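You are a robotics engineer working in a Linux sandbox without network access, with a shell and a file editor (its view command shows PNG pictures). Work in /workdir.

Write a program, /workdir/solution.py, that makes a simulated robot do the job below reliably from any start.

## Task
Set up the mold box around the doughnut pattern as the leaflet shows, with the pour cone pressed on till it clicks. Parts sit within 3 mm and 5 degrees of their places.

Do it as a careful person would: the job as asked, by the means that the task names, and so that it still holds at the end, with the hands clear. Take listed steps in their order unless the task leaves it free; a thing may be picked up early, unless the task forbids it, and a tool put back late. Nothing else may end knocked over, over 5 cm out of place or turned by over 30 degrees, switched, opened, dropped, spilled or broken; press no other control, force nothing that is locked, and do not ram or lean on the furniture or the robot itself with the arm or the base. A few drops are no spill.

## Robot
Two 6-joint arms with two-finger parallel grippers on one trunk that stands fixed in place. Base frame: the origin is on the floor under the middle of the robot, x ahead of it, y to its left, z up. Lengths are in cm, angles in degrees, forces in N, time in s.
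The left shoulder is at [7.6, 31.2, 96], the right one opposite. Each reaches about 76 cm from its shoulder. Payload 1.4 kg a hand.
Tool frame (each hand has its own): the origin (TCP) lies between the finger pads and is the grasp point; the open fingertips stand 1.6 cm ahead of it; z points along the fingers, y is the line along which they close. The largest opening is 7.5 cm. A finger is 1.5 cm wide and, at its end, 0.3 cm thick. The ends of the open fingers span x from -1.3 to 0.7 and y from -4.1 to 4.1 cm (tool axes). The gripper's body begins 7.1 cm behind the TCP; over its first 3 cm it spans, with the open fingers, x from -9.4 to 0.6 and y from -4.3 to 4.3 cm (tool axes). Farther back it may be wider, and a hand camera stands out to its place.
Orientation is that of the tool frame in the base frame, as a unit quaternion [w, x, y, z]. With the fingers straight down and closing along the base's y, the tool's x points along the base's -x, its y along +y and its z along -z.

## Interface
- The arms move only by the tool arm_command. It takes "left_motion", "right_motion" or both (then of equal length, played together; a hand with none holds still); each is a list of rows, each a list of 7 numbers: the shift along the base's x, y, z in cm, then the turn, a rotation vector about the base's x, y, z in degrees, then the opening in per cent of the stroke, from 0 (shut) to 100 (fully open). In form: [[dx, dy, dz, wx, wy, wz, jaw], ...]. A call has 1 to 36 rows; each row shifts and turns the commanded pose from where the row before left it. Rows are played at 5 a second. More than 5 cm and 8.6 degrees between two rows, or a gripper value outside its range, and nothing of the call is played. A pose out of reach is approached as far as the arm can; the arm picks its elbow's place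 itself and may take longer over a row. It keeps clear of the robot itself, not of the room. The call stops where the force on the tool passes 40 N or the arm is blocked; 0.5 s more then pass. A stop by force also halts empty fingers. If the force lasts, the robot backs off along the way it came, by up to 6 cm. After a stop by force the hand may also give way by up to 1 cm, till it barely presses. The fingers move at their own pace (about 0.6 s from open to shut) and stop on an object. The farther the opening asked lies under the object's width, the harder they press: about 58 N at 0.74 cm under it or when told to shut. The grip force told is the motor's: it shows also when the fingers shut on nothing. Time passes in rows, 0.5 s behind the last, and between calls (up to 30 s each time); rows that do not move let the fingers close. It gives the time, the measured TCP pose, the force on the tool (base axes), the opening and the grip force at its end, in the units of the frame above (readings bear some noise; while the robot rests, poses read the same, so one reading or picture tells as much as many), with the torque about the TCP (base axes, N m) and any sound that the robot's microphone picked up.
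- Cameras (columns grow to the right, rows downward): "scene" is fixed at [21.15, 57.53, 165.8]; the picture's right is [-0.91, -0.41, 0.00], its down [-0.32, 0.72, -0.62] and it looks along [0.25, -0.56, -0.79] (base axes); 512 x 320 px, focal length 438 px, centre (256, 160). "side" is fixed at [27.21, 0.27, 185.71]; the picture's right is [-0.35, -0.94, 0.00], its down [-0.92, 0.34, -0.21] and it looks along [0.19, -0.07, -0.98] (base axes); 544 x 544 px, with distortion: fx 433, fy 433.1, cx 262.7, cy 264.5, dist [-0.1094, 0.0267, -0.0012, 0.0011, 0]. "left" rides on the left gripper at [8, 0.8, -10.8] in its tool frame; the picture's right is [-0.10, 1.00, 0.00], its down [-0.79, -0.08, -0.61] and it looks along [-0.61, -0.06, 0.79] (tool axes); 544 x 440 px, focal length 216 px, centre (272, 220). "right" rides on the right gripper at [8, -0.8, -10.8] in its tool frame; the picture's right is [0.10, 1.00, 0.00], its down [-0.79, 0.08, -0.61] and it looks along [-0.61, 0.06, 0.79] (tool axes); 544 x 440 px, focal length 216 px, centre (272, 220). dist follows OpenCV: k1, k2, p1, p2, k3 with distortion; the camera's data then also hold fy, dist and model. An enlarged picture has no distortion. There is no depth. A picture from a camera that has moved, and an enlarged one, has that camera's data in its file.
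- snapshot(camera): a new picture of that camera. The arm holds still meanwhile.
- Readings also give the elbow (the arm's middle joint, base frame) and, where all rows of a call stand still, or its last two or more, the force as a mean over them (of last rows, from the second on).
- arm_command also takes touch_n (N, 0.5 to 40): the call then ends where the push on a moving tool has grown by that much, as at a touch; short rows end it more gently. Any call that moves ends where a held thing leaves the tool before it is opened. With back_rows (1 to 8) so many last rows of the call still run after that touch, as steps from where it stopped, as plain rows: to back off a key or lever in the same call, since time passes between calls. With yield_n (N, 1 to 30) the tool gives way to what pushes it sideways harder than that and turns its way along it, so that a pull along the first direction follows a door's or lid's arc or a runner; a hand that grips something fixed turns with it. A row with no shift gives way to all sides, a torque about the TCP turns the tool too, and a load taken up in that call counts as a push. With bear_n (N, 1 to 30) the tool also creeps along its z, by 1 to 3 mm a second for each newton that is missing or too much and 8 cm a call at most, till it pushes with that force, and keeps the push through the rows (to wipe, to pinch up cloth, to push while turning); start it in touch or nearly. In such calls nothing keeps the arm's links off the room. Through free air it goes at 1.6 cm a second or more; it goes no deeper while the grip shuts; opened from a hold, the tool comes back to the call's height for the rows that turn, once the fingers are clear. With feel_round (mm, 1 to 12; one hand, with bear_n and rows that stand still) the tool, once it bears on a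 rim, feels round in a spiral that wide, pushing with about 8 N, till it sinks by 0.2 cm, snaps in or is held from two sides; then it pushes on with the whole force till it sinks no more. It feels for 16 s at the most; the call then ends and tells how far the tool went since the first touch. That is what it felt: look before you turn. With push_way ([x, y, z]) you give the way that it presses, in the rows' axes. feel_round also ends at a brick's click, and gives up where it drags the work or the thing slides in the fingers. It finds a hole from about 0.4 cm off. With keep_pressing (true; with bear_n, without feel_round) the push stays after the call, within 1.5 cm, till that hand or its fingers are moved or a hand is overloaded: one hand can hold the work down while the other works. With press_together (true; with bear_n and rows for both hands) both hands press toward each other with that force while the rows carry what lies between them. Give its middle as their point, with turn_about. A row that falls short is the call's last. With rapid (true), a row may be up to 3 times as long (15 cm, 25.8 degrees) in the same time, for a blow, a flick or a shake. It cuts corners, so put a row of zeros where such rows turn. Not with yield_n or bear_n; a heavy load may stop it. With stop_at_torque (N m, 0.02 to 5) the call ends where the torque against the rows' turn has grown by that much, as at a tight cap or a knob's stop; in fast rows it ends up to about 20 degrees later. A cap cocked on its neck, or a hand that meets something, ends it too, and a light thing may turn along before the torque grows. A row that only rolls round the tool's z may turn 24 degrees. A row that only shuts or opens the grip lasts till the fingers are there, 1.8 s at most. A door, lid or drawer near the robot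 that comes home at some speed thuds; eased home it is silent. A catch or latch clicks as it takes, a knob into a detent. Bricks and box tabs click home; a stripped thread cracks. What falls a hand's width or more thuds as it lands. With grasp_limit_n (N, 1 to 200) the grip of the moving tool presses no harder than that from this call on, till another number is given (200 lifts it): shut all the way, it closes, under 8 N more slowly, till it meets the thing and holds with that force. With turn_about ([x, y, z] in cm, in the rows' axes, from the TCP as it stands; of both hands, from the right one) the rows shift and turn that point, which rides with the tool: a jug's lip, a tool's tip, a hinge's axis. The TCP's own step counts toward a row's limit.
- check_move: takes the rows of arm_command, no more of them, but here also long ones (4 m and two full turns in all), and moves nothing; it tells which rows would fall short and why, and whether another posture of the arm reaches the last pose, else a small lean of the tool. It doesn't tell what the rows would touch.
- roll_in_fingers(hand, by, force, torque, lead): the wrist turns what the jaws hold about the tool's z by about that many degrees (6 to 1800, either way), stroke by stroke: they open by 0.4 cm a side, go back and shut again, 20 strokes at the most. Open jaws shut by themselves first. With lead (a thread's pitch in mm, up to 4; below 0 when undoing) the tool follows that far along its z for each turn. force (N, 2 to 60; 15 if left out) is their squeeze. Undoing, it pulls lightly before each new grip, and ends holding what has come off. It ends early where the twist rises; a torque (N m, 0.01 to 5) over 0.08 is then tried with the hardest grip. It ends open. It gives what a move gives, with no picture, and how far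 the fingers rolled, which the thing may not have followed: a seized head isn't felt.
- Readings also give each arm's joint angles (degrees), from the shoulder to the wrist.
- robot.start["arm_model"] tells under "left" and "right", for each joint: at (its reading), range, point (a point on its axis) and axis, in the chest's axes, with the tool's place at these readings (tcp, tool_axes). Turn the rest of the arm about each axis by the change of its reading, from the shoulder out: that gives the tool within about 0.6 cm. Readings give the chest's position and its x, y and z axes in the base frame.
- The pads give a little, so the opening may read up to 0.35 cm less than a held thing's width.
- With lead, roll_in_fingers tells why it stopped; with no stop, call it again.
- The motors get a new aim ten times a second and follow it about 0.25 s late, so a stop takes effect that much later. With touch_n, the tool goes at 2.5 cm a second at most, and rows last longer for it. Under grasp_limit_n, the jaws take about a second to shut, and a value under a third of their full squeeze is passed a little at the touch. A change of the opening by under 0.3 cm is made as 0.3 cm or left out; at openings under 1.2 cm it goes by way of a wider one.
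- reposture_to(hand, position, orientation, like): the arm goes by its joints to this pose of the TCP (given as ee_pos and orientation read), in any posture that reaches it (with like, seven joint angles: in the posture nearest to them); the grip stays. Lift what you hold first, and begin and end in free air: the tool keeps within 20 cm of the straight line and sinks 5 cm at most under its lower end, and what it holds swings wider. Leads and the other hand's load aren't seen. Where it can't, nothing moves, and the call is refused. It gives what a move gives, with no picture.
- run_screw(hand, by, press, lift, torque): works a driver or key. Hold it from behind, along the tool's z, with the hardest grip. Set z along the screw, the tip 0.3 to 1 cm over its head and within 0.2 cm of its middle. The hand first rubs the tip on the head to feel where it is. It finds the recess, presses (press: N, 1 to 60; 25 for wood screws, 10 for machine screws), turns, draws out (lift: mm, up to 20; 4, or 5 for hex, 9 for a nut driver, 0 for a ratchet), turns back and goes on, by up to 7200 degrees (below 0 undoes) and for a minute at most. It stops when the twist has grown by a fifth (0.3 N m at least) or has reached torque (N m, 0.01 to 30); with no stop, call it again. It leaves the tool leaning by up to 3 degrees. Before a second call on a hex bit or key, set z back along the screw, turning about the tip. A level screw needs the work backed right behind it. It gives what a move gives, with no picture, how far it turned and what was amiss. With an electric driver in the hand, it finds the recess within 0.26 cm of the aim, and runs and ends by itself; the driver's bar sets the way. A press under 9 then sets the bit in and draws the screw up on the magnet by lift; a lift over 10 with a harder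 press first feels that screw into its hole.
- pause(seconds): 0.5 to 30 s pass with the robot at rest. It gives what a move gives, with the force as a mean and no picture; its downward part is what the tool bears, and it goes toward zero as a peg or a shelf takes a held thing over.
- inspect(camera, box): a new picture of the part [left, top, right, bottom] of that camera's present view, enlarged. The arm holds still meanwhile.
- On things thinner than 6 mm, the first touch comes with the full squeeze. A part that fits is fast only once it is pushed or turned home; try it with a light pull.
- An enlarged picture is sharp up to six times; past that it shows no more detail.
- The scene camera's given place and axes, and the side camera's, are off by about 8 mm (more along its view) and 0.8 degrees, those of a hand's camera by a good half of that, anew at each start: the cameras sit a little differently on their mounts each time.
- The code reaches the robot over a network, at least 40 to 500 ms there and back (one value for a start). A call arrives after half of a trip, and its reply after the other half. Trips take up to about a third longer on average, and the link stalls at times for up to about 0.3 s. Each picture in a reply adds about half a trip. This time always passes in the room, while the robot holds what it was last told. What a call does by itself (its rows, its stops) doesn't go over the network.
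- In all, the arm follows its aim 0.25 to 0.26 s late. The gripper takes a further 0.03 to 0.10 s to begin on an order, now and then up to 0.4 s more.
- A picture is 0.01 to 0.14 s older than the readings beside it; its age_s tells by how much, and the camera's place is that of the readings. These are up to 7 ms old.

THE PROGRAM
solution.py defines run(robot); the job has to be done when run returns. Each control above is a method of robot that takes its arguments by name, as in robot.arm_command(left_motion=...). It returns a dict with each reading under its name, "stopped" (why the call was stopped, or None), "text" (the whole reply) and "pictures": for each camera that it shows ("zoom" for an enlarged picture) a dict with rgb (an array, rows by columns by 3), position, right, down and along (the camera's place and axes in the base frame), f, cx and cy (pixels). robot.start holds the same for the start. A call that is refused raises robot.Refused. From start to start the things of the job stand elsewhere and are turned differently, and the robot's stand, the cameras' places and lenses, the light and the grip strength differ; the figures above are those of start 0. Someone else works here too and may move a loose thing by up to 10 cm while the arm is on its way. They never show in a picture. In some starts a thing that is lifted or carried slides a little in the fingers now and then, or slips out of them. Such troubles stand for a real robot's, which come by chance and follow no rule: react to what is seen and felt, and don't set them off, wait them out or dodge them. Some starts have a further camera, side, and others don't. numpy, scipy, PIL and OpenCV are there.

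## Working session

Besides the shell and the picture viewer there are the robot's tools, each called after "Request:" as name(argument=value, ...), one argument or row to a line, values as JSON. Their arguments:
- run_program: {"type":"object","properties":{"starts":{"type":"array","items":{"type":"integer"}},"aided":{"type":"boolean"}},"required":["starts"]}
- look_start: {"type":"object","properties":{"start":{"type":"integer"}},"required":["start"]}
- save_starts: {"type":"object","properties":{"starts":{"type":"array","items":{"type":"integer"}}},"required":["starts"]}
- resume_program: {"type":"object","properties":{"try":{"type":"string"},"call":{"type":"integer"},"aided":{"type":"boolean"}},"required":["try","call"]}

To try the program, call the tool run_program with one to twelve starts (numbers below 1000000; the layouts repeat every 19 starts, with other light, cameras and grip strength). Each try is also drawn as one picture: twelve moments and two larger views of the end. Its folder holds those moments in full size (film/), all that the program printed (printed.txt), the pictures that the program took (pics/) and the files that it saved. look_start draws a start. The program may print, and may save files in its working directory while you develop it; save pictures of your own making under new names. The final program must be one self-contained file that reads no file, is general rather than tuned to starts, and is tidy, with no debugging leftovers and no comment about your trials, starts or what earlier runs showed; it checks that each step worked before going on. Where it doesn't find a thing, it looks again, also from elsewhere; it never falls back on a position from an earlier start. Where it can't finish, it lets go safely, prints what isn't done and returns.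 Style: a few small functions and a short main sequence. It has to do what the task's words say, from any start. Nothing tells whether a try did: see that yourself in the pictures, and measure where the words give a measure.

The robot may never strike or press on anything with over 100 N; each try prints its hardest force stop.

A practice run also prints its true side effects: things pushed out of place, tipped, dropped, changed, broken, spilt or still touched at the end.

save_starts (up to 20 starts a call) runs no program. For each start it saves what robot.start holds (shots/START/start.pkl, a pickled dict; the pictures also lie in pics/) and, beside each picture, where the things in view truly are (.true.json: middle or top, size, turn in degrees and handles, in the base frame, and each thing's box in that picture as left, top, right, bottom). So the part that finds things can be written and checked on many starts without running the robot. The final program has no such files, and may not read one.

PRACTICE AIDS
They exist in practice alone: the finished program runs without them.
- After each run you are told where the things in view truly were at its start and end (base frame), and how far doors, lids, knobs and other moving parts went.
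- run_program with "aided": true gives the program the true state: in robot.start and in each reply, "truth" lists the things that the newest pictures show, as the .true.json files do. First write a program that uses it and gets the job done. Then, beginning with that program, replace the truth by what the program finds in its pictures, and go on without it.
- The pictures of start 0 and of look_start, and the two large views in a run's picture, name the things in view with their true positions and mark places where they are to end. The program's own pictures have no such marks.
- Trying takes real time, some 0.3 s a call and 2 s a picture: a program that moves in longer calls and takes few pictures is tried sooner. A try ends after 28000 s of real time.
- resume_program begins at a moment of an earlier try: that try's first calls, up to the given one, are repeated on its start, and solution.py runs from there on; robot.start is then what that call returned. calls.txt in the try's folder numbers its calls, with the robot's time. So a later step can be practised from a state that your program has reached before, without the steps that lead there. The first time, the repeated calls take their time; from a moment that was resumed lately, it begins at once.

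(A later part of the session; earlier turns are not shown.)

```bash
cd /workdir/dev; cat src/80_handling.py src/90_main.py
```

```text
# ---------------------------------------------------------------- choosing and taking parts

SQUEEZE = {"doughnut": 5, "cone": 200, "post": 200, "panel": 200}
PUSH = {"doughnut": 2, "cone": 4, "post": 4, "panel": 1.5}
STARTED = {"doughnut": (0.55, 0.55, 1.6), "cone": (0.5, 0.5, 0.75),      # offsets from the seat of a
           "post": (0.5, 0.5, 0.9), "panel": (0.8, 0.5, 5.2)}            # part that has found its way in
ASIDES = [(0, 0), (0.2, 0.1), (0, 0), (-0.2, -0.1), (0.2, -0.2), (-0.2, 0.2),
          (0.4, 0.2), (-0.4, -0.2), (0, 0)]
RESTS = {"doughnut": [(0 * Y, [0])],             # ways to rest on the table: a turn, and yaws for it
         "cone": [(0 * Y, [0]), (78.7 * Y, range(0, 360, 45))],
         "post": [(0 * Y, [-20, 20]), (90 * Y, range(0, 180, 30))],
         "panel": [(90 * X, range(0, 180, 45))]}
ON_EDGE = [pose(turn=Z * angle) @ pose([11, y, 2], Y * 105) @ pose(-Z * HEIGHT["doughnut"] / 2)
           for angle in (0, 90, 180, 270) for y in (-3, 0, 3)]       # the doughnut, beside the plate


def all_holds(bench, kind, rough=False):
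    return [(arm, cost + 1.5 * sum(arm is used and norm(change(grip, old)) < 8
                                   for used, old in bench.tried), grip)
            for arm in bench.arms for cost, grip in grips(kind, rough)]


def choose(bench, kind):
    """The part for the farthest free seat, picked so that the rest can be set too, and its plan."""
    parts, holds = [part for part in bench.loose if part.kind == kind], all_holds(bench, kind)
    if not parts:
        raise Trouble("no %s was found" % kind)
    takings = [stances(holds, kind, part.pose, STRAIGHT, bench.obstacles(part)) for part in parts]
    settings = [stances(holds, kind, seat, entries(kind), bench.obstacles())
                for seat in bench.free_seats(kind)]
    plans = [[best_transfer(holds, taking, setting) for taking in takings] for setting in settings]
    first = min(itertools.permutations(range(len(parts))), key=lambda order: sum(
        min(25 - 2 * turn, row[k].cost) for turn, (row, k) in enumerate(zip(plans, order))))[0]
    part, plan = parts[first], plans[0][first]
    if plan.cost > min(stance[0] for stance in settings[0]) + 4:
        plan = min([plan, *relays(bench, part, holds, settings[0])], key=lambda each: each.cost)
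    if plan.cost == np.inf:
        raise Trouble("the %s is out of reach" % kind)
    return part, plan


def on_table(part):
    return raised(part.pose, TABLE - part.corners()[:, 2].min())


def resting_places(bench, part):
    """Poses in which a part can be left in the rack or on bare table, or from which it is tipped over."""
    rests = [(115 * Y, range(0, 360, 30))] if upturned(part) else RESTS[part.kind]
    spots = [on_table(Thing(part.kind, pose([x, y, 0], Z * yaw) @ pose(turn=turn)
                            @ pose(-Z * HEIGHT[part.kind] / 2)))
             for x, y in bench.vacated + [part.middle[:2]] for turn, yaws in rests for yaw in yaws]
    if part.kind == "panel":
        spots += [bench.rack.pose @ slot for slot in RACK_SLOTS]
    if part.kind == "doughnut" and upturned(part):
        spots = [bench.plate.pose @ spot for spot in ON_EDGE]
    return [spot for spot in spots
            if clearance(apply(raised(spot, 2), surface(part.shape, 0.5)), bench.obstacles(part)) > 0.6]


def relays(bench, part, holds, settings):
    """Plans to shift a part to a resting place from which it can go to its seat."""
    kind, obstacles = part.kind, bench.obstacles(part)
    rough = all_holds(bench, kind, rough=True)
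    skews = (0, 8, -8) if kind in ("post", "panel") else (0,)
    if kind == "post" and 45 < tilt_of(part.pose) < 135:
        skews = (0, 15, -15, 30, -30, 45, -45, 58, -58)
    takings = stances(rough, kind, part.pose, STRAIGHT, obstacles, skews)
    rough, takings = ([each for each, taking in zip(table, takings) if taking[0] < np.inf]
                      for table in (rough, takings))
    for spot in resting_places(bench, part) if rough else []:
        plan = best_transfer(rough, takings, stances(rough, kind, spot, STRAIGHT, obstacles))
        if plan.cost < np.inf:
            onward = best_transfer(holds, stances(holds, kind, spot, STRAIGHT, obstacles), settings)
            yield plan._replace(cost=plan.cost + 1 + min(onward.cost, 12))


def sighting(bench, arm, part, spread):
    """A part as the hand's camera shows it from where it is now, or None."""
    picture = arm.look()
    bench.align(arm, picture)
    hiding = bench.screens(part) + picture.hand + [Thing("slab", raised(bench.plate.pose, -0.2))]
    seen = best_fit(arm.zoom(picture, part.corners(), 35), part, spread, hiding, pose(part.middle))
    return seen if seen.support > 0.45 else None


def approach(bench, arm, part, grip):
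    """Brings the open fingers around a part, measuring it anew on the way."""
    tool, narrow = part.pose @ grip, width(Thing(part.kind, inv(grip)))
    rise = (part.corners() - apply(tool, 1.6 * Z)) @ (backed(tool, 1) - tool)[:3, 3]
    arm.trim = np.eye(4)
    arm.jaw = min(STROKE, narrow + 2 * max(np.arange(0.9, 1.8, 0.2), key=lambda margin: min(
        margin, clearance(apply(tool, hand_points(narrow + 2 * margin)), bench.obstacles(part)) + 0.3)))
    bench.come_to(arm, backed(tool, rise.max() + 2.5), part)
    for _ in range(2):
        seen = sighting(bench, arm, part, [0.6, 0.6, 0.5, 1.2, 1.2, 8])
        if seen is None:
            bench.loose.remove(part)
            raise Trouble("the %s is not where it was" % part.kind)
        arm.trim = raised(arm.trim, part.middle[2] - seen.middle[2])
        part.pose = slid(part, seen).pose
        arm.settle(backed(part.pose @ grip, rise.max() + 1.5), 0.2)
    arm.move(part.pose @ grip, pace=1.0)
    arm.shiver([part.pose @ grip] * 8, 0.5, fade=True)


def take(bench, part, plan):
    """Picks a part up."""
    arm, grip, reach = plan.arm, plan.grip, inv(part.pose) @ plan.start @ plan.grip
    bench.park(bench.partner(arm))
    approach(bench, arm, part, reach)
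    miss = change(np.eye(4), inv(arm.tool) @ part.pose @ reach)
    if norm(miss[:3]) > 1.2:
        raise Trouble("the fingers did not get to the %s" % part.kind)
    held = Thing(part.kind, changed(np.eye(4), miss * [1, 0, 1, 0, 1, 0]) @ inv(grip))
    bench.loose.remove(part)
    arm.grip(0, SQUEEZE[part.kind])
    if not 0.6 * width(held) < arm.gap < width(held) + (0.3 if plan.stages else 0.6):
        raise Trouble("the grasp missed the %s" % part.kind)
    bench.vacated.append(part.middle[:2])
    arm.held = held
    arm.move(backed(arm.tool, 2.5), pace=0.8)


def see_held(arm, picture):
    """Measures how the part lies in the fingers, where it may have slid or swung."""
    guess, fits = arm.load[0], []
    zoom = arm.zoom(picture, guess.corners(), 35)
    for swing in (0, 10, -10, 22, -22):
        swung = guess.moved(arm.tool @ pose(turn=Y * swing) @ inv(arm.tool))
        fits.append(best_fit(zoom, swung, [0.5, 0.05, 0.5, 0.3, 5, 0.3], picture.hand, arm.tool))
        if fits[-1].support > 0.72:
            break
    seen = max(fits, key=lambda found: found.support - 0.05 * (found is not fits[0]))
    if seen.support > 0.5:
        arm.held.pose = inv(arm.tool) @ seen.pose


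# ---------------------------------------------------------------- setting parts

def offset_from(arm, frame):
    return apply(inv(frame), arm.load[0].place)


def take_aim(bench, arm, frame):
    """Holds the part at a pose, and measures the plate and the part from there."""
    arm.move(arm.carrying(frame))
    arm.settle(arm.carrying(frame), 0.15)
    picture = arm.look()
    bench.align(arm, picture, 0.12) or bench.align(arm, picture, 0.4)
    see_held(arm, picture)


def enter(arm, seat, stages):
    """Leads the held part through the stages; gives the last one in the base frame."""
    stages = [(rows, seat @ frame, seat[:3, :3] @ push) for rows, frame, push in stages]
    arm.move(arm.carrying(stages[0][1]))
    arm.settle(arm.carrying(stages[0][1]))
    arm.guide(*stages, size=0.4)
    return stages[-1]


def lower(arm, stage, goal, force):
    """Lowers the held part from a stage to a pose, step by step; tells whether it has followed."""
    for frame in between(stage[1], goal, int(norm(change(stage[1], goal)[:3]) / 1.3) + 1):
        arm.guide(stage, stage := (7, frame, -Z * force))
        if arm.load[0].place[2] > frame[2, 3] + 0.7:
            return False
    return True


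def click_home(arm, seat):
    """Presses the cone down, harder each time, till it clicks."""
    for force in (10, 15, 20, 26, 32, 38):
        if not arm.clicked:
            arm.guide((0, seat, -Z * (force - 6)), (4, seat, -Z * force), size=0.2)
    return arm.clicked


def let_go(arm):
    """Eases off, opens the fingers and draws the hand clear."""
    arm.shiver([arm.tool] * 5, 0.3, fade=True)
    arm.held = None
    arm.grip(min(STROKE, arm.gap + 1.5))
    arm.move(backed(arm.tool, 4), pace=1.0)


def roll_over(arm, spot):
    """Draws the doughnut on edge over the plate's rim, which swings it icing up between the fingers."""
    way = -spot[:3, 2] * [1, 1, 0]
    arm.guide((0, spot, 0 * Z), (8, pose(1.5 * way) @ spot, 2 * way),
              (22, pose(6.2 * way) @ spot, way - Z))


def put_down(bench, arm, spot):
    """Leaves the held part at a resting place."""
    part = Thing(arm.held.kind, spot)
    bench.come_to(arm, arm.carrying(raised(spot, 3)))
    take_aim(bench, arm, raised(spot, 2))
    arm.settle(arm.carrying(raised(spot, 2)))
    lower(arm, (0, raised(spot, 2), 0 * Z), spot, 2)
    if part.kind == "doughnut" and upturned(part):
        roll_over(arm, spot)
    let_go(arm)
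    if upturned(part):
        bench.survey()
    else:
        bench.loose.append(part)


def send_home(arm, seat, stage, last):
    """Takes the held part from the last stage of its entry on down; tells whether it has got there."""
    kind = arm.held.kind
    if (np.abs(offset_from(arm, seat)) > STARTED[kind]).any():
        return False
    down = lower(arm, stage, seat @ last, PUSH[kind])
    if kind == "panel":                          # half way in, it drops the rest when it is let go
        return down or offset_from(arm, seat)[2] < HEIGHT[kind] / 2
    return down and (kind != "cone" or click_home(arm, seat))


def set_in(bench, arm, seat, stages, last):
    """Brings the held part into its seat and lets go of it; each new attempt is a little aside."""
    above, signs = raised(seat @ stages[0][1], 1.3), np.zeros(3)
    arm.travel(raised(arm.carrying(above), 2) @ pose(-3 * Z))
    picture = arm.look()
    if not (bench.align(arm, picture) or bench.align(arm, picture, 0.9)):
        raise Trouble("the base plate is not where it was")
    for aside in ASIDES:
        take_aim(bench, arm, above)
        arm.clicked = False
        stage = enter(arm, seat @ pose(signs * [*aside, 0]), stages)
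        signs = signs if signs.any() else -np.sign(offset_from(arm, seat))
        if send_home(arm, seat, stage, last):
            return let_go(arm)
        arm.move(raised(arm.tool, max(1.2, above[2, 3] - arm.load[0].place[2] - 1)), pace=0.5)
    raise Trouble("the %s did not go in" % arm.held.kind)


def check_seated(bench, arm, part):
    """Looks whether a part has stayed in its seat. For the cone, the click has told."""
    if part.kind != "cone":
        seen = sighting(bench, arm, part, [0.25, 0.25, 0.5, 0.7, 0.7, 1])
        if seen is None or norm(seen.middle - part.middle) > 0.45:
            raise Trouble("the %s is not in its seat" % part.kind)


def advance(bench, kind):
    """Moves one part of a kind to its seat, or at least to where it can be taken better."""
    part, plan = choose(bench, kind)
    bench.tried.append((plan.arm, plan.grip))
    take(bench, part, plan)
    if plan.stages:
        set_in(bench, plan.arm, plan.goal, plan.stages, plan.last)
        check_seated(bench, plan.arm, Thing(kind, plan.goal))
        bench.mounted.append(Thing(kind, plan.goal))
        bench.tried = []
    else:
        put_down(bench, plan.arm, plan.goal)


def put_back(bench, arm):
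    """Leaves the held part at the handiest resting place."""
    part, hold = arm.load[0], [(arm, 0, inv(arm.held.pose))]
    arm.move(raised(arm.tool, 2), pace=0.6)
    rated = [stances(hold, part.kind, spot, STRAIGHT, bench.obstacles())[0]
             for spot in resting_places(bench, part)]
    cost, spot, *_ = min(rated, key=lambda stance: stance[0], default=(np.inf, None))
    if cost == np.inf:
        raise Trouble("there is no place to leave the %s" % part.kind)
    put_down(bench, arm, spot)


def withdraw(bench, arm):
    """Sets down whatever is still in the fingers, right below them, and parks the arm."""
    for part in arm.load:
        lower(arm, (0, part.pose, 0 * Z), on_table(part), 1)
    if arm.jaw == 0:
        let_go(arm)
    bench.park(arm)


# ---------------------------------------------------------------- the job

ROUNDS = 10                      # how often to look afresh after a setback
ATTEMPTS = 8                     # how often to pick parts up for one seat


def worked(step, *arguments):
    """Runs a step and tells whether it went through."""
    try:
        step(*arguments)
    except Trouble as trouble:
        print("Setback: %s." % trouble)
        return False
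    return True


def assemble(bench):
    """Looks what is there and sets the remaining parts in the leaflet's order."""
    bench.survey()
    for kind in HEIGHT:
        while bench.free_seats(kind):
            if len(bench.tried) >= ATTEMPTS:
                raise Trouble("the %s could not be set" % kind)
            advance(bench, kind)


def clear_hands(bench):
    for arm in sorted(bench.arms, key=lambda arm: arm.tool[2, 3]):
        if arm.held:
            worked(put_back, bench, arm)
        worked(withdraw, bench, arm) or worked(withdraw, bench, arm)


def run(robot):
    bench = Bench(robot)
    for _ in range(ROUNDS):
        done = worked(assemble, bench)
        clear_hands(bench)
        if done or len(bench.tried) >= ATTEMPTS:
            break
    left = ["%d x %s" % (len(bench.free_seats(kind)), kind) for kind in HEIGHT if bench.free_seats(kind)]
    print("Not done. Still to be set: %s." % ", ".join(left) if left else "The mold box is set up.")
```

```bash
cd /workdir/dev; cat src/10_geometry.py src/20_shapes.py src/40_arm.py
```

```text
"""Sets up the mold box: doughnut, pour cone, four corner posts, four panels.

Everything is measured with the hand cameras, by fitting the parts' outlines to the pictures.
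The base plate doubles as the target against which each arm is calibrated. The tight fits are
entered edge first, so that the soft wrist can slide them home. Units: cm, degrees, N.
"""
import itertools
from collections import namedtuple

import cv2
import numpy as np
from numpy.linalg import inv, norm
from scipy.optimize import least_squares
from scipy.spatial import ConvexHull
from scipy.spatial.transform import Rotation

X, Y, Z = np.eye(3)
TABLE = 74.0                    # height given to the table; the calibration absorbs any difference
PLATE_TOP = 2.2
SOCKET_DEPTH = 1.4
SOCKET_OFFSET = 6.0
PIN_SHOULDER = 1.8
PIN_TIP = 2.75
RACK_FLOOR = 0.5
RACK_TOP = 1.7
RACK_PITCH = 3.6
HEIGHT = {"doughnut": 1.8, "cone": 3.6, "post": 7.0, "panel": 5.6}
PANEL_THICKNESS = 0.5


class Trouble(Exception):
    """A step did not work out."""


# ---------------------------------------------------------------- poses (4 x 4 matrices)

def pose(place=(0, 0, 0), turn=(0, 0, 0)):
    """Pose from a place and a rotation vector."""
    frame = np.eye(4)
    frame[:3, :3] = cv2.Rodrigues(np.radians(np.array(turn, float)))[0]
    frame[:3, 3] = place
    return frame


def apply(frame, points):
    return np.asarray(points, float) @ frame[:3, :3].T + frame[:3, 3]


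def change(start, end):
    """Shift and rotation vector, in the outer axes, that take one pose to another."""
    turn = Rotation.from_matrix(end[:3, :3] @ start[:3, :3].T).as_rotvec(degrees=True)
    return np.r_[end[:3, 3] - start[:3, 3], turn]


def changed(frame, step):
    """Inverse of change()."""
    result = pose(turn=step[3:]) @ frame
    result[:3, 3] = frame[:3, 3] + step[:3]
    return result


def between(start, end, count):
    """So many poses that lead evenly from one pose up to and including another."""
    return [changed(start, change(start, end) * (k + 1) / count) for k in range(count)]


def raised(frame, height):
    return pose(Z * height) @ frame


def backed(tool, distance):
    """The tool drawn back from what is between its fingers, as steeply upward as they allow."""
    across = tool[:3, 1]
    way = Z - across * across[2] if abs(across[2]) < 0.9 else -tool[:3, 2]
    return pose(way / norm(way) * distance) @ tool


def yaw_of(frame):
    return np.degrees(np.arctan2(frame[1, 0], frame[0, 0]))


def tilt_of(frame):
    return np.degrees(np.arccos(np.clip(frame[2, 2], -1, 1)))


def tool_pose(place, heading, tilt):
    """Fingers down, swung forward by tilt, toward the given compass heading."""
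    return pose(place, Z * heading) @ pose(turn=Y * (180 - tilt))


# ---------------------------------------------------------------- shapes (lists of convex solids)

class Solid:
    def __init__(self, corners):
        hull = ConvexHull(corners)
        self.corners = hull.points[hull.vertices]
        self.planes = np.unique(hull.equations.round(4), axis=0)


def box(xs, ys, zs):
    return Solid(list(itertools.product(xs, ys, zs)))


def lathe(*profile):
    angles = np.linspace(0, 2 * np.pi, 32, endpoint=False)
    return Solid([(r * np.cos(a), r * np.sin(a), z) for r, z in profile for a in angles])


def finger(side):
    """Sections along a finger: z, its far and near edge in x, its thickness."""
    sections = [(1.6, -0.6, 0.62, 0.28), (0.0, -2.0, 0.66, 0.55), (-2.6, -4.4, 0.72, 1.2),
                (-5.4, -10.0, 0.9, 2.3), (-7.1, -10.0, 0.9, 2.3)]
    rings = [[(x, side * y, z) for x in (far, near) for y in (0, thick)]
             for z, far, near, thick in sections]
    return [Solid(a + b) for a, b in zip(rings, rings[1:])]


CORNERS = [(1, 1), (1, -1), (-1, 1), (-1, -1)]
SHAPES = {
    "doughnut": [lathe(*[(1.9 + 0.98 * np.sin(a), 0.95 - 0.95 * np.cos(a))
                         for a in np.linspace(0, np.pi, 11)])],
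    "cone": [lathe((1.1, 0), (1.1, 1.3)), lathe((1.1, 1.3), (1.6, 2.5), (1.6, 3.6))],
    "post": [box((-0.5, 0.5), (-0.5, 0.5), (0.03, 6.96))]
            + [box((0.32 * i, 0.98 * i), (0.32 * j, 0.98 * j), (0.03, 6.96)) for i, j in CORNERS],
    "panel": [Solid([(i * x, j * 0.25, z) for i, j in CORNERS
                     for x, z in ((5.25, 0), (5.45, 0.2), (5.45, 5.4), (5.25, 5.6))])],
    "plate": [box((-8.5, 8.5), (-8.5, 8.5), (-0.001, 0))]
             + [box(SOCKET_OFFSET * i + np.array([-1.035, 1.035]),
                    SOCKET_OFFSET * j + np.array([-1.035, 1.035]), (-0.001, 0)) for i, j in CORNERS],
    "pin": [lathe((0.8, 0), (0.8, PIN_SHOULDER), (0.3, PIN_TIP))],
    "rack": [box((-4.5, 4.5), (-7, 7), (0, RACK_TOP))],
    "clutter": [box((-0.6, 0.6), (-0.6, 0.6), (0, 3.3))],
    "left finger": finger(1),
    "right finger": finger(-1),
    "palm": [box((-10, 1), (-4.5, 4.5), (-16, -6.3))],
    "camera": [box((7.0, 10.6), (-2.2, 2.2), (-13.5, -10.0)), box((1, 7), (-1.3, 1.3), (-13, -11))],
    "slab": [box((-8.5, 8.5), (-8.5, 8.5), (-PLATE_TOP, 0))],
}


class Thing:
    """A shape at a pose. A part's origin is the middle of its underside; the plate's, of its top."""

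    def __init__(self, kind, frame, shape=None):
        self.kind, self.pose = kind, frame
        self.shape = SHAPES[kind] if shape is None else shape
        self.radius = max(norm(solid.corners, axis=1).max() for solid in self.shape)

    @property
    def place(self):
        return self.pose[:3, 3]

    @property
    def middle(self):
        return apply(self.pose, Z * HEIGHT.get(self.kind, 0) / 2)

    def moved(self, motion):
        return Thing(self.kind, motion @ self.pose, self.shape)

    def corners(self):
        return apply(self.pose, np.vstack([solid.corners for solid in self.shape]))

    def blocks(self, eye, points, margin=0.0, reach=1.0):
        """Which sight lines from the eye to the points (or reach times as far) hit this thing."""
        inward = inv(self.pose)
        eye = apply(inward, eye)
        rays = apply(inward, points) - eye
        hit = np.zeros(len(rays), bool)
        for solid in self.shape:
            slope = rays @ solid.planes[:, :3].T + 1e-12
            cross = (margin - solid.planes[:, :3] @ eye - solid.planes[:, 3]) / slope
            enter = np.where(slope < 0, cross, 0).max(1)
            hit |= np.maximum(enter, 0) < np.where(slope > 0, cross, reach).min(1)
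        return hit

    def distance(self, points):
        """A lower bound of the distance to the points; negative inside."""
        local = apply(inv(self.pose), points)
        return np.min([(local @ solid.planes[:, :3].T + solid.planes[:, 3]).max(-1)
                       for solid in self.shape], 0)


def gripper(tool, opening):
    return [Thing("left finger", tool @ pose(Y * opening / 2)),
            Thing("right finger", tool @ pose(-Y * opening / 2)), Thing("palm", tool)]


def upturned(part):
    """Whether a part has yet to be tipped over before it can be taken the right way up."""
    return tilt_of(part.pose) > {"doughnut": 60, "cone": 100}.get(part.kind, np.inf)


def width(held):
    """The extent along the fingers' closing line of a thing that is posed in the tool's frame."""
    return np.ptp(held.corners()[:, 1])


def surface(shape, spacing):
    """Points that cover a shape: its solids' corners, and points on the lines between them."""
    points = []
    for solid in shape:
        corners = solid.corners[::max(1, len(solid.corners) // 16)]
        for a, b in itertools.combinations(corners, 2):
            points += list(np.linspace(a, b, int(norm(a - b) / spacing) + 2))
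    points = np.array(points)
    return points[np.unique(np.rint(points / spacing), axis=0, return_index=True)[1]]


FINGER_POINTS = np.vstack([surface(finger(1)[:2], 0.45), surface(finger(1)[2:], 0.9)])
FINGER_POINTS[:, 2] = np.minimum(FINGER_POINTS[:, 2], 1.15)      # the very tips may touch things
BODY_POINTS = np.vstack([surface(SHAPES["palm"], 1.4), surface(SHAPES["camera"], 0.8) + 0.6 * X])
REAR_POINTS = np.vstack([solid.corners for solid in SHAPES["palm"] + SHAPES["camera"]]
                        + [box((-7.5, -1.5), (-3, 3), (-26, -20)).corners])


def hand_points(opening):
    left = FINGER_POINTS + Y * opening / 2
    return np.vstack([left, left * [1, -1, 1], BODY_POINTS])


# ---------------------------------------------------------------- arms

LINKS = [(0 * Z, Z), (2 * X, Y), (26.4 * Z, Y), (25.2 * Z, Y), (7.39 * Z, X), (0 * Z, Z)]
TCP = np.array([4.43, 0, 16.62])
STRETCH = 51.4                                   # shoulder to wrist with the elbow almost straight
JOINT_RANGE = np.array([[-140, -85, 0, -72, -84, -115], [140, 115, 158, 100, 84, 115]])
JOINT_STIFFNESS = np.repeat([560, 28], 3)        # N cm per degree
STROKE = 7.5
TRUNK_FRONT = 9.3                                # how far ahead of the shoulders the hands must stay
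HEADROOM = 12.5                                  # over the table, for crossing it


def chain(base, angles):
    """The frames of the six joints and of the tool."""
    frames = [pose(base)]
    for (offset, axis), angle in zip(LINKS, angles):
        frames.append(frames[-1] @ pose(offset, axis * angle))
    return frames[1:] + [frames[-1] @ pose(TCP)]


def joints(base, tool):
    """Joint angles for a tool pose, and the stretch that it asks for.

    A pose that is too far away is drawn in toward the shoulder, keeping height and orientation.
    """
    wrist = apply(tool, -TCP) - base
    swing = np.degrees(np.arctan2(wrist[1], wrist[0]))
    axes = (pose(turn=-Z * swing) @ tool)[:3, :3]
    pitch, side, roll = Rotation.from_matrix(axes).as_euler("YXZ")
    out = np.hypot(*wrist[:2]) - 2 - 7.39 * np.sin(pitch)
    up = wrist[2] - 7.39 * np.cos(pitch)
    stretch = np.hypot(out, up)
    length = np.clip(stretch, 5, STRETCH)
    rise = np.arccos(np.clip(up / length, -1, 1))
    shoulder = rise - np.arccos((26.4 ** 2 + length ** 2 - 25.2 ** 2) / (2 * 26.4 * length))
    elbow = np.arccos((length ** 2 - 26.4 ** 2 - 25.2 ** 2) / (2 * 26.4 * 25.2))
    bend = pitch % (2 * np.pi) - shoulder - elbow
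    return np.r_[swing, np.degrees([shoulder, elbow, bend, side, roll])], stretch


class Arm:
    """One arm with its camera. Poses are true ones, unless they are called readings or aims."""

    def __init__(self, robot, side):
        self.robot, self.side = robot, side
        self.base = np.r_[robot.start["arm_model"][side]["point"][0][:2], 0] \
            + robot.start["chest position"]
        self.errors = np.zeros(15)           # joint offsets, camera mount, shift of the base
        self.sightings = []                  # pairs of reading and true camera pose
        self.tcp_seen = None                 # the TCP in camera axes, as the fingertips show it
        self.trim = np.eye(4)                # what the last look at the plate left unexplained
        self.sag = np.zeros(6)
        self.grey = None
        self.jaw = STROKE
        self.clicked = False
        self.held = None                     # the part in the fingers, with its pose in the tool's frame
        self.note(robot.start)
        self.aim = self.reading
        self.mount = inv(self.reading) @ camera_of(robot.start["pictures"][side])

    def note(self, reply):
        w, x, y, z = reply[self.side + "_orientation"]
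        self.reading = pose(reply[self.side + "_ee_pos"],
                            Rotation.from_quat([x, y, z, w]).as_rotvec(degrees=True))
        self.gap = reply[self.side + "_finger_gap"]
        self.reply = reply

    def modelled(self, reading, errors):
        return chain(self.base + errors[12:], joints(self.base, reading)[0] + errors[:6])[-1]

    def lens(self, errors):
        return self.mount @ pose(errors[6:9], errors[9:12])

    @property
    def tool(self):
        return self.trim @ self.modelled(self.reading, self.errors)

    @property
    def load(self):
        return [Thing(self.held.kind, self.tool @ self.held.pose)] if self.held else []

    def carrying(self, frame):
        """The tool pose that gives the held part this pose."""
        return frame @ inv(self.held.pose)

    def angles(self, tool):
        """The joint readings at which the tool truly has this pose, and the stretch."""
        angles, stretch = joints(self.base + self.errors[12:], inv(self.trim) @ tool)
        return angles - self.errors[:6], stretch

    def slack(self, tool):
        """How much farther the arm could stretch at this pose; negative if it is out of reach."""
        angles, stretch = self.angles(tool)
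        spare = np.minimum(angles - JOINT_RANGE[0], JOINT_RANGE[1] - angles)[[0, 1, 3, 4, 5]]
        rear = apply(tool, REAR_POINTS)[:, 0].min() - self.base[0] - self.errors[12]
        return min(STRETCH - stretch, stretch - 14, spare.min() / 3, 2 * (rear - TRUNK_FRONT))

    def aim_for(self, tool, push=None, offset=0):
        """The command that brings the tool to a pose, where its load pushes with the given force."""
        angles = self.angles(tool)[0] + self.sag + offset
        if push is not None:
            *frames, end = chain(self.base, angles)
            tip = apply(end, self.held.place if self.held else 0 * Z)
            torques = [np.cross(tip - frame[:3, 3], push) @ frame[:3, :3] @ axis
                       for frame, (_, axis) in zip(frames, LINKS)]
            angles = angles + torques / JOINT_STIFFNESS
        return chain(self.base, angles)[-1]

    def send(self, aims, pace=3.0, rest=1, **options):
        """Plays straight stretches through the aims, at pace cm a row."""
        rows = []
        for aim in aims:
            step = change(self.aim, aim)
            count = int(max(norm(step[:3]) / pace, norm(step[3:]) / min(7.5, 2 + 2 * pace))) + 1
            rows += [[*(step / count)]] * count
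            self.aim = aim
        rows = [[*map(float, row), 100 * self.jaw / STROKE] for row in rows + [[0] * 6] * rest]
        for first in range(0, len(rows), 36):
            self.note(self.robot.arm_command(**{self.side + "_motion": rows[first:first + 36]},
                                             **options))
            text = self.reply["text"]
            self.clicked |= "snap" in text or "click" in text
            halted = self.reply["stopped"] or "out of reach" in text
            if halted:
                self.aim = self.reading
            if self.held and ("left the tool" in text or self.gap < 0.4 * width(self.held)):
                kind, self.held = self.held.kind, None
                raise Trouble("the %s slipped out of the fingers" % kind)
            if halted:
                return False
        return True

    def move(self, *tools, pace=3.0):
        """Goes through the poses in straight lines, as far as they are within reach."""
        aims, here = [], self.tool
        for tool in tools:
            step = change(here, tool)
            count = int(max(norm(step[:3]) / pace, norm(step[3:]) / 7)) + 1
            aims += [self.aim_for(changed(here, step * (k + 1) / count)) for k in range(count)]
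            here = tool
        return self.send(aims, pace * 1.3)

    def travel(self, tool):
        """Goes up, across by the joints and down, so that hand and load pass over everything."""
        points = np.vstack([hand_points(self.jaw)] + ([self.held.corners()] if self.held else []))

        def lifted(frame):
            return raised(frame, max(0, TABLE + HEADROOM - apply(frame, points)[:, 2].min()))

        self.sag = np.zeros(6)
        first, last = (self.angles(lifted(end))[0] for end in (self.tool, tool))
        count = int(np.abs(last - first).max() / 12) + 2
        way = [lifted(self.trim @ chain(self.base + self.errors[12:], angles + self.errors[:6])[-1])
               for angles in np.linspace(first, last, count)]
        if not self.move(*way, tool):
            raise Trouble("the %s arm was stopped on its way" % self.side)

    def shiver(self, tools, size, fade=False, pushes=None):
        """Goes through the poses, one a row, shaking every joint so that friction can't hold it."""
        aims, pushes = [], [None] * len(tools) if pushes is None else pushes
        for k, (tool, push) in enumerate(zip(tools, pushes)):
            swing = size * (-1) ** k * (1 - (k + 1) / len(tools) if fade else 1)
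            aims.append(self.aim_for(tool, push, swing * np.array([0.6, 0.6, 0.8, 1, 1, 1.5])))
        return self.send(aims + [self.aim_for(tools[-1], pushes[-1])], pace=4)

    def guide(self, *stages, size=0.3):
        """Leads the held part through stages of (rows, its pose, the force it pushes with)."""
        tools, pushes = [], []
        for (_, start, before), (rows, end, after) in zip(stages, stages[1:]):
            tools += [self.carrying(frame) for frame in between(start, end, rows)]
            pushes += list(np.linspace(before, after, rows + 1)[1:])
        return self.shiver(tools, size, pushes=pushes)

    def settle(self, tool, within=0.08):
        """Comes to rest at a pose in free air, learning how far the joints sag below their aims."""
        for _ in range(3):
            self.shiver([tool] * 12, 0.7, fade=True)
            self.sag += 0.8 * np.clip(self.angles(tool)[0] - self.angles(self.tool)[0], -0.6, 0.6)
            if norm(change(self.tool, tool)[:3]) < within:
                break

    def grip(self, opening, force=200):
        self.jaw = opening
        self.send([], rest=2, grasp_limit_n=force)

    def look(self):
        data = self.robot.snapshot(camera=self.side)["pictures"][self.side]
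        self.reading = camera_of(data) @ inv(self.mount)
        return self.picture(data, self.reading)

    def picture(self, data, reading):
        tool = self.trim @ self.modelled(reading, self.errors)
        grey = self.grey if self.grey is not None else np.median(data["rgb"][:190], axis=(0, 1))
        return Picture(data, tool @ self.lens(self.errors), grey, gripper(tool, self.gap))

    def zoom(self, picture, points, margin=12):
        """An enlarged picture of the part of this look's picture that holds the points."""
        pixels = np.clip(picture.project(points), 0, picture.size)
        low, high = pixels.min(0) - margin, pixels.max(0) + margin
        half = picture.size / 2 * np.clip(((high - low) / picture.size).max(), 0.2, 0.9)
        middle = np.clip((low + high) / 2, half, picture.size - half)
        area = [int(v) for v in np.r_[middle - half, middle + half]]
        data = self.robot.inspect(camera=self.side, box=area)["pictures"]["zoom"]
        return Picture(data, picture.camera, self.grey, picture.hand)

    def fingers(self):
        return gripper(self.tool, self.gap)

    def see_fingertips(self, picture):
        tips, roots = ([Solid(solid.corners + Y * side * self.gap / 2) for side in (1, -1)
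                        for solid in finger(side)[part]] for part in (slice(2), slice(2, 4)))
        tips, roots = Thing("fingertips", self.tool, tips), Thing("palm", self.tool, roots)
        tips = fit(self.zoom(picture, tips.corners(), 20), tips, [0.4] * 6, [roots], span=24)
        if tips.support > 0.35:
            self.tcp_seen = apply(inv(picture.camera), tips.place)

    def calibrate(self):
        """Fits joint offsets, camera mount and base shift to the plate's and the fingertips' looks."""
        likely = np.r_[5, [2.5] * 5, [0.35] * 3, [0.4] * 3, 2.5, 2.5, 1.2]

        def misfit(errors):
            gaps = [change(self.modelled(reading, errors), camera @ inv(self.lens(errors)))
                    / np.repeat([0.12, 0.25], 3) for reading, camera in self.sightings]
            if self.tcp_seen is not None:
                gaps.append((inv(self.lens(errors))[:3, 3] - self.tcp_seen) / 0.05)
            return np.concatenate(gaps + [errors / likely])

        self.errors = least_squares(misfit, self.errors, method="lm", ftol=1e-4).x
        self.trim = np.eye(4)
```

```bash
cd /workdir/dev; cat src/30_vision.py src/50_finding.py
```

```text
# ---------------------------------------------------------------- pictures and outline fitting

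def ramp(value, low, high):
    return np.clip((value - low) / (high - low), 0, 1)


def likeness(kind, rgb):
    """How well colours, given relative to the table's grey, match a kind of thing (0 to 1)."""
    r, g, b = rgb[..., 0], rgb[..., 1], rgb[..., 2]

    def excess(one, other):
        return (one - other) / (one + other + 0.1)

    if kind in ("panel", "panels"):
        return ramp(excess(b, r), 0.08, 0.22)
    if kind == "post":
        return ramp(rgb.max(-1), 0.7, 0.35) * ramp(excess(b, r), 0.3, 0.15)
    if kind == "fingertips":
        return ramp(rgb.max(-1), 0.9, 0.5)
    if kind == "cone":
        return ramp(excess(r, b), 0.12, 0.3) * ramp(excess(g, b), 0.03, 0.12)
    if kind == "icing":
        return ramp(excess(r, g), 0.06, 0.14) * ramp(excess(b, g), 0.0, 0.05)
    return ramp(excess(r, np.minimum(g, b)), 0.07, 0.18)


def sample(image, pixels):
    flat = pixels.reshape(len(pixels), -1, 2).astype(np.float32)
    values = cv2.remap(image, flat[..., 0], flat[..., 1], cv2.INTER_LINEAR,
                       borderMode=cv2.BORDER_REPLICATE)
    return values.reshape(pixels.shape[:-1] + image.shape[2:])


def camera_of(data):
    camera = pose(data["position"])
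    axes = np.c_[data["right"], data["down"], data["along"]]
    camera[:3, :3] = Rotation.from_matrix(axes).as_matrix()
    return camera


class Picture:
    """A picture with its colours relative to the table's grey and the camera's believed pose."""

    def __init__(self, data, camera, grey, hand):
        self.rgb = data["rgb"].astype(np.float32) / np.float32(grey)
        self.size = np.array(self.rgb.shape[1::-1])
        self.focal = data["f"]
        self.centre = np.array([data["cx"], data["cy"]]) - 0.5
        self.data, self.camera, self.hand = data, camera, hand

    @property
    def eye(self):
        return self.camera[:3, 3]

    def project(self, points):
        seen = apply(inv(self.camera), points)
        return seen[..., :2] / np.maximum(seen[..., 2:], 0.01) * self.focal + self.centre

    def contains(self, pixels):
        return ((pixels > 3) & (pixels < self.size - 4)).all(-1)


def solid_outline(picture, corners):
    """Points along a convex solid's silhouette, with their outward normals in the picture."""
    depth = apply(inv(picture.camera), corners)[:, 2] - 1
    ahead = depth > 0
    if ahead.sum() < 2:
        return np.zeros((0, 3)), np.zeros((0, 2))
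    share = (depth[ahead, None] / (depth[ahead, None] - depth[~ahead]))[..., None]
    cuts = corners[ahead, None] * (1 - share) + corners[~ahead] * share
    corners = np.vstack([corners[ahead], cuts.reshape(-1, 3)])
    ring = corners[cv2.convexHull(np.float32(picture.project(corners)), returnPoints=False)[:, 0]]
    edges = np.roll(ring, -1, 0) - ring
    lengths = norm(edges, axis=1) + 1e-9
    ends = np.cumsum(lengths)
    step = 3 * norm(ring.mean(0) - picture.eye) / picture.focal
    along = np.arange(step / 2, ends[-1], step)
    k = np.searchsorted(ends, along)
    points = ring[k] + edges[k] * (1 - (ends[k] - along) / lengths[k])[:, None]
    ways = picture.project(ring[k] + edges[k]) - picture.project(ring[k])
    return points, ways[:, ::-1] * [1, -1] / (norm(ways, axis=1)[:, None] + 1e-9)


def faces_toward(solid, eye):
    """The corners of those faces of a solid that the eye sees at more than a grazing angle."""
    faces = [(plane[:3], solid.corners[np.abs(solid.corners @ plane[:3] + plane[3]) < 0.01])
             for plane in solid.planes]
    return [face for normal, face in faces
            if (eye - face.mean(0)) @ normal > 0.16 * norm(eye - face.mean(0))]


def outline(picture, thing, others):
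    """The stretches of a thing's silhouette that the picture can show.

    A panel mirrors the room when it is seen edge on, so it is outlined face by face.
    """
    solids = [solid.corners for solid in thing.shape]
    if thing.kind == "panel":
        solids = faces_toward(thing.shape[0], apply(inv(thing.pose), picture.eye)) or solids
    pieces = [solid_outline(picture, apply(thing.pose, corners)) for corners in solids]
    points, normals = (np.vstack(part) for part in zip(*pieces))
    keep = picture.contains(picture.project(points))
    points, normals = points[keep], normals[keep]
    keep = np.ones(len(points), bool)
    if thing.kind not in ("plate", "panel"):
        pixel = (points - picture.eye) @ picture.camera[:3, 2:3] / picture.focal
        outside = points + 1.5 * pixel * normals @ picture.camera[:3, :2].T
        keep = ~thing.blocks(picture.eye, outside, reach=9)
    for other in others:
        merges = other.kind == thing.kind == "post"          # black shows no edge before black
        keep &= ~other.blocks(picture.eye, points, margin=0.12, reach=9 if merges else 1)
    return points[keep], normals[keep]


def edge_evidence(picture, kinds, pixels, normals, span):
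    """Offsets across the outline, and how much each looks like the thing's edge at each point."""
    step = max(0.5, span / 12)
    offsets = np.arange(-round(span / step) - 4, round(span / step) + 5) * step
    image = cv2.GaussianBlur(picture.rgb, (0, 0), max(0.6, 0.7 * step))
    line = pixels[:, None] + offsets[:, None] * normals[:, None]
    sideways = (normals[:, ::-1] * [-1, 1])[:, None]
    colours = np.mean([sample(image, line + k * sideways) for k in (-1.2, 0, 1.2)], 0)
    contrast = norm(colours[:, 5:-3] - colours[:, 3:-5], axis=2)
    for kind in set(kinds) - {"plate"}:
        match = likeness(kind, colours[kinds == kind])
        inside, outside = match[:, :-8], match[:, 8:] * (0.4 if kind == "panel" else 1)
        contrast[kinds == kind] *= 0.5 * np.clip(inside - outside, 0, 1)
    return offsets[4:-4], contrast


def importance(slopes, spread):
    """Weights, 1 on average, that favour the few points which alone pin some movement down."""
    lever = (slopes @ inv(slopes.T @ slopes + np.diag(spread ** -2.0)) * slopes).sum(1)
    return 0.5 + 0.5 * lever / lever.mean()


def best_shift(offsets, contrast, slopes, here, spread):
    """Random search for the pose change that lays most of the outline on edges."""
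    merit = contrast / (contrast + max(0.04, np.median(contrast.max(1))))
    merit *= importance(slopes, spread)[:, None]
    span, rows = offsets[-1], np.arange(len(merit))
    stiffness = np.diag(spread ** -2.0) + slopes.T @ slopes / len(merit) * (2.5 / span) ** 2
    root = np.linalg.cholesky(inv(stiffness))
    random = np.random.default_rng(0)
    best = np.zeros((1, 7))
    for width in (1, 0.4, 0.25, 0.15, 0.1):
        trials = best[np.arange(900) % len(best)] + width * random.normal(size=(900, 7)) @ root.T
        trials = np.vstack([best, trials])
        cells = np.rint((trials @ slopes.T + span) / (offsets[1] - offsets[0])).astype(int)
        inside = (cells >= 0) & (cells < len(offsets))
        score = (merit[rows, np.clip(cells, 0, len(offsets) - 1)] * inside).mean(1)
        score -= 0.004 * (((here + trials) / spread) ** 2).sum(1)
        best = trials[np.argsort(-score)[:12]]
    return best[0]


def nearest_shift(offsets, contrast, slopes, here, spread):
    """Robust least squares on the nearest edges; also gives which points found one."""
    span, rows = offsets[-1], np.arange(len(contrast))
    k = np.argmax((contrast * np.exp(-0.5 * (offsets / span) ** 2))[:, 1:-1], 1) + 1
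    before, peak, after = (contrast[rows, k + i] for i in (-1, 0, 1))
    bend = np.minimum(before - 2 * peak + after, -1e-9)
    goal = offsets[k] + 0.5 * (offsets[1] - offsets[0]) * np.clip((before - after) / bend, -1, 1)
    strength, step = ramp(peak, 0.012, 0.04) * importance(slopes, spread), np.zeros(7)
    for scale in (0.6, 0.4, 0.25, 0.25):
        weight = strength / (1 + ((goal - slopes @ step) / (scale * span)) ** 2) ** 2
        weight *= min(0.5, 25 / len(weight))
        step = np.linalg.solve(slopes.T @ (slopes * weight[:, None]) + np.diag(spread ** -2.0),
                               slopes.T @ (weight * goal) - here / spread ** 2)
    return step, strength * (np.abs(goal - slopes @ step) < 1.5)


def fit(picture, thing, spread, others=(), span=12, pivot=None, riders=()):
    """Moves a copy of the thing till its outline, and those of its riders, lie on the picture's edges.

    spread holds the likely shifts and turns about the pivot's axes (the thing's own if left out).
    The outline may also swell or shrink a little, as blur and glare make it do.
    The copy's support is the share of the visible outline that was found, its count the points.
    """
    pivot = thing.pose if pivot is None else pivot
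    spread, here, found = np.r_[spread, 1.5], np.zeros(7), np.zeros(1)

    def motion(x):
        return pivot @ pose(x[:3], x[3:6]) @ inv(pivot)

    for span in [span / 2 ** k for k in range(5) if span / 2 ** k > 4] + [4, 3, 2.5]:
        group = [each.moved(motion(here)) for each in (thing, *riders)]
        lines = [outline(picture, each, [*others, *(rest for rest in group if rest is not each)])
                 for each in group]
        points, normals = (np.vstack(part) for part in zip(*lines))
        if len(points) < 12:
            found = np.zeros(1)
            break
        pixels, own = picture.project(points), apply(inv(motion(here)), points)
        slopes = np.array([((picture.project(apply(motion(here + nudge), own)) - pixels)
                            * normals).sum(1) / 0.001 for nudge in 0.001 * np.eye(7)]).T
        slopes[:, 6] = 1
        kinds = np.repeat([each.kind for each in group], [len(line[0]) for line in lines])
        evidence = edge_evidence(picture, kinds, pixels + here[6] * normals, normals, span)
        if span > 4:
            step = best_shift(*evidence, slopes, here, spread)
        else:
            step, found = nearest_shift(*evidence, slopes, here, spread)
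        here = here + step
    result = thing.moved(motion(here))
    result.support, result.count, result.swell = found.mean(), found.sum(), here[6]
    return result


def best_fit(picture, thing, spread, others, pivot=None):
    """A fit that is tried with an ever wider search till nearly all of the outline is found."""
    fits = []
    for span, share in ((16, 0.4), (40, 1), (80, 1.6)):
        fits.append(fit(picture, thing, np.multiply(spread, share), others, span, pivot))
        if fits[-1].support > 0.95:
            break
    return max(fits, key=lambda found: found.support - 0.03 * fits.index(found))


# ---------------------------------------------------------------- finding things

CELL = 0.25
GRID = np.stack(np.meshgrid(np.arange(22, 92, CELL), np.arange(-55, 55, CELL), indexing="ij"), -1)


def covered(picture, things):
    """A mask of the picture's margin and of the pixels that these things or the hand take up."""
    mask = np.pad(np.zeros(picture.size[::-1] - 2, np.float32), 1, constant_values=1)
    for thing in [*things, *picture.hand]:
        for solid in thing.shape:
            corners = np.clip(picture.project(apply(thing.pose, solid.corners)), -9e3, 9e3)
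            cv2.fillConvexPoly(mask, cv2.convexHull(corners.astype(np.int32)), 1)
    return cv2.dilate(mask, np.ones((7, 7)))


def plan_view(picture, image, height):
    """An image of the picture laid onto the level at this height over the table."""
    return sample(image, picture.project(np.dstack([GRID, np.full(GRID.shape[:2], TABLE + height)])))


def peaks(score, count, apart):
    """The highest cells of a plan view, as (score, x, y), at least so many cm apart."""
    score, found = score.copy(), []
    for _ in range(count):
        cell = np.unravel_index(np.argmax(score), score.shape)
        found.append((score[cell], *GRID[cell]))
        score[norm(GRID - GRID[cell], axis=2) < apart] = -np.inf
    return found


def plate_guesses(picture):
    """Plate poses whose rim and sockets line up with the directions of the picture's edges."""
    view = cv2.GaussianBlur(plan_view(picture, picture.rgb, PLATE_TOP), (0, 0), 0.7)
    seen = plan_view(picture, covered(picture, []), PLATE_TOP) < 0.1
    slope = cv2.Sobel(view, -1, 0, 1) + 1j * cv2.Sobel(view, -1, 1, 0)
    field = (slope ** 2).sum(2) / ((np.abs(slope) ** 2).sum(2) + 0.06) * seen
    field = [cv2.GaussianBlur(np.float32(part), (0, 0), 1.5) for part in (field.real, field.imag)]
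    sides = [(solid.corners[:, :2].mean(0), np.ptp(solid.corners[:, 0]) / 2)
             for solid in SHAPES["plate"]]
    rim = np.array([(complex(*middle) + normal * half * (1 + 1j * t), normal)
                    for middle, half in sides for normal in (1, 1j, -1, -1j)
                    for t in np.linspace(-0.9, 0.9, 30 if half > 2 else 5)])
    guesses = []
    for yaw, scale in itertools.product(range(-45, 45, 5), (0.92, 1, 1.08)):
        places, normals = (rim * np.exp(1j * np.radians(yaw))).T
        cells = np.rint(np.c_[places.real, places.imag] * scale / CELL).astype(int) + 54
        kernel = np.zeros((109, 109), complex)
        np.add.at(kernel, tuple(cells.T), normals ** 2)
        score = cv2.filter2D(field[0], -1, kernel.real) + cv2.filter2D(field[1], -1, kernel.imag)
        value, x, y = peaks(score, 1, 0)[0]
        guesses.append((value, x, y, yaw, scale))
    poses = []
    for _, x, y, yaw, scale in sorted(guesses, reverse=True)[:5]:
        place = picture.eye + (np.array([x, y, TABLE + PLATE_TOP]) - picture.eye) / scale
        poses.append(pose(place, Z * yaw))
    return poses


def find_plate(picture, plate, parts):
    """The plate with these parts on it, wherever in the picture it is now, or None."""
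    fits = []
    for guess in [plate.pose] + plate_guesses(picture):
        guess = guess @ pose(turn=Z * 90 * round((yaw_of(plate.pose) - yaw_of(guess)) / 90))
        fits.append(fit(picture, Thing("plate", guess), [1, 1, 1.5, 4, 4, 4], picture.hand,
                        riders=[part.moved(guess @ inv(plate.pose)) for part in parts]))
    best = max(fits, key=lambda found: found.count * found.support)
    return best if best.support > (0.7 if parts else 0.85) and best.count > 70 else None


def table_grey(picture, plate):
    angles = np.radians(np.arange(0, 360, 3))
    ring = [(r * np.cos(a), r * np.sin(a), -PLATE_TOP) for r in (12.5, 15) for a in angles]
    pixels = picture.project(apply(plate.pose, ring))
    return np.median(sample(picture.data["rgb"], pixels[picture.contains(pixels)]), 0)


def agreement(pictures, measure, heights, known=()):
    """Plan view of how well all pictures, at all these heights, bear out a measure of colour."""
    total = 0
    for picture in pictures:
        seen = 1 - covered(picture, known)
        image = np.float32(np.dstack([measure(picture.rgb) * seen, seen]))
        total = total + sum(plan_view(picture, image, height) for height in heights)
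    return total[..., 0] / (total[..., 1] + 0.3 * len(heights))


def blobs(pictures, colour, heights, size, known, count):
    """The places in plan where patches of a colour, of about this radius, stand out most."""
    score = agreement(pictures, lambda rgb: likeness(colour, rgb), heights, known)
    score = (cv2.GaussianBlur(score, (0, 0), size / CELL)
             - cv2.GaussianBlur(score, (0, 0), (2 * size + 1.5) / CELL))
    return [(x, y) for value, x, y in peaks(score, count, 2.5 * size + 1) if value > 0.04]


def showing(pictures, thing, others):
    """The pictures that show most of a thing, the best first."""
    points = apply(thing.pose, surface(thing.shape, thing.radius / 6))

    def share(picture):
        seen = picture.contains(picture.project(points))
        for other in others + picture.hand:
            seen &= ~other.blocks(picture.eye, points)
        return seen.mean()

    rated = [(share(picture), norm(picture.eye - thing.place), picture) for picture in pictures]
    return [picture for seen, _, picture in sorted(rated, key=lambda r: r[1] / (r[0] + 0.01) ** 4)
            if seen > 0.4]


def slid(thing, seen):
    """The thing, shifted along the table and turned about the vertical to where it was seen."""
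    step = change(pose(thing.middle), seen.pose @ inv(thing.pose) @ pose(thing.middle))
    return thing.moved(changed(pose(thing.middle), step * [1, 1, 0, 0, 0, 1]) @ pose(-thing.middle))


def confirm(guess, pictures, known, doubt=0.7, yaws=(0,)):
    """How well several pictures bear a guess out (0 to 1), and the thing as they show it."""
    fits = []
    for picture in showing(pictures, guess, known)[:4]:
        span = np.clip(2.5 * doubt * picture.focal / norm(guess.place - picture.eye), 5, 48)
        tries = [fit(picture, Thing(guess.kind, guess.pose @ pose(turn=Z * yaw), guess.shape),
                     [doubt, doubt, 0.2, 0.5, 0.5, 8], known + picture.hand, span, pose(guess.middle))
                 for yaw in yaws]
        fits.append(max(tries, key=lambda found: found.support))
    if len(fits) < 2:
        return 0, guess
    merits = [np.mean([other.support * ramp(norm(other.middle - found.middle), 2, 0.7)
                       for other in fits]) + 0.01 * found.support for found in fits]
    return max(merits), slid(guess, fits[np.argmax(merits)])


def colour_evidence(picture, kind, known):
    """An image that is positive where a new part of a kind shows, and negative where none can be."""
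    lit = ramp(picture.rgb[..., 0], 0.7, 0.95) if kind == "doughnut" else 1      # its shadow is tinged
    match = np.maximum(likeness(kind, picture.rgb) * lit, 0.4 * covered(picture, known))
    match[covered(picture, [thing for thing in known if thing.kind == kind]) > 0] = 0.4
    return cv2.GaussianBlur(np.float32(match - 0.5), (0, 0), 1.2)


def coverage(picture, evidence, clouds):
    """For each cloud of points, roughly the sum of the evidence over the area that it covers."""
    pixels = picture.project(clouds)
    spread = pixels - pixels.mean(1, keepdims=True)
    area = np.sqrt(np.abs(np.linalg.det(spread.transpose(0, 2, 1) @ spread)))
    return area * sample(evidence, pixels).mean(1)


def hunt(kind, place, pictures, known):
    """A part near a place that may lie any way: the pose that covers its colour in all pictures."""
    pictures = showing(pictures, Thing(kind, pose(place - Z * HEIGHT[kind] / 2)), [])[:10]
    images = [colour_evidence(picture, kind, known) * norm(picture.eye - place) ** 2
              for picture in pictures]
    points = surface(SHAPES[kind], HEIGHT[kind] / 5) - Z * HEIGHT[kind] / 2
    points = points[norm(points[:, :2], axis=1) > 1.6] if kind == "doughnut" else points
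    random, count = np.random.default_rng(0), 1200
    places, turns = np.array([place]), np.eye(3)[None]
    for width in 1.6 * 0.76 ** np.arange(15):
        pick = np.arange(count) % len(places)
        steps = width * random.normal(size=(count, 6)) * random.uniform(size=(count, 1))
        places = places[pick] + 2 * steps[:, :3]
        turns = Rotation.from_rotvec(steps[:, 3:]).as_matrix() @ turns[pick]
        clouds = 0.92 * points @ turns.transpose(0, 2, 1)
        places[:, 2] = np.maximum(places[:, 2], TABLE - clouds[..., 2].min(1))
        score = sum((coverage(picture, image, places[:, None] + clouds)
                     for picture, image in zip(pictures, images)), np.zeros(count))
        if kind == "doughnut":
            score[np.abs(turns[:, 2, 2]) < 0.7] = -np.inf        # it can't stand on its rim
        best = np.argsort(-score)[:30]
        places, turns = places[best], turns[best]
    turn = Rotation.from_matrix(turns[0]).as_rotvec(degrees=True)
    return Thing(kind, pose(places[0], turn) @ pose(-Z * HEIGHT[kind] / 2))


def polished(part, pictures, known):
    """The part, shifted and turned freely to fit its outline in one picture after the other."""
    for picture in 2 * showing(pictures, part, known)[3::-1]:
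        span = np.clip(picture.focal / norm(part.middle - picture.eye), 5, 24)
        seen = fit(picture, part, [0.3] * 3 + [4] * 3, known + picture.hand, span, pose(part.middle))
        part = seen if seen.support > 0.5 else part
    return part


def rested(part, level):
    """The part with its stablest face flat on a level over the table, if it nearly lies so."""
    faces = Solid(part.corners() - part.middle).planes
    faces = faces[faces[:, 2] < -0.95]
    if len(faces):
        *normal, depth = faces[np.argmax(faces[:, 3])]
        height = TABLE + level - depth
        if abs(part.middle[2] - height) < 0.55:
            turn = Rotation.align_vectors([-Z], [normal])[0].as_rotvec(degrees=True)
            return part.moved(pose([*part.middle[:2], height], turn) @ pose(-part.middle))
    return part


def oriented(doughnut, pictures, known):
    """The doughnut, turned over if need be so that its own z points to the side with the icing."""
    angles = np.radians(np.arange(0, 360, 15))
    ring = apply(doughnut.pose, [(1.9 * np.cos(a), 1.9 * np.sin(a), 0.95) for a in angles]) + 0.8 * Z
    iced = np.median([likeness("icing", sample(picture.rgb, picture.project(ring))).mean()
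                      for picture in showing(pictures, doughnut, known)[:3]] or [0]) > 0.25
    flip = pose(Z * HEIGHT["doughnut"], Y * 180)
    return doughnut if iced == (tilt_of(doughnut.pose) < 90) else Thing("doughnut", doughnut.pose @ flip)


def detect_clutter(pictures, known):
    """Low coloured things other than the known ones, as columns."""
    score = agreement(pictures, lambda rgb: ramp(np.ptp(rgb, axis=-1) / rgb.max(-1).clip(0.5),
                                                 0.15, 0.3), (1, 2.8))
    places = GRID[::5, ::5][score[::5, ::5] > 0.85]
    for thing in known:
        places = places[thing.distance(np.c_[places, np.full(len(places), TABLE + 1)]) > 1.2]
    return [Thing("clutter", pose([x, y, TABLE])) for x, y in places
            if any(norm(thing.place[:2] - (x, y)) < 16 for thing in known)]
```

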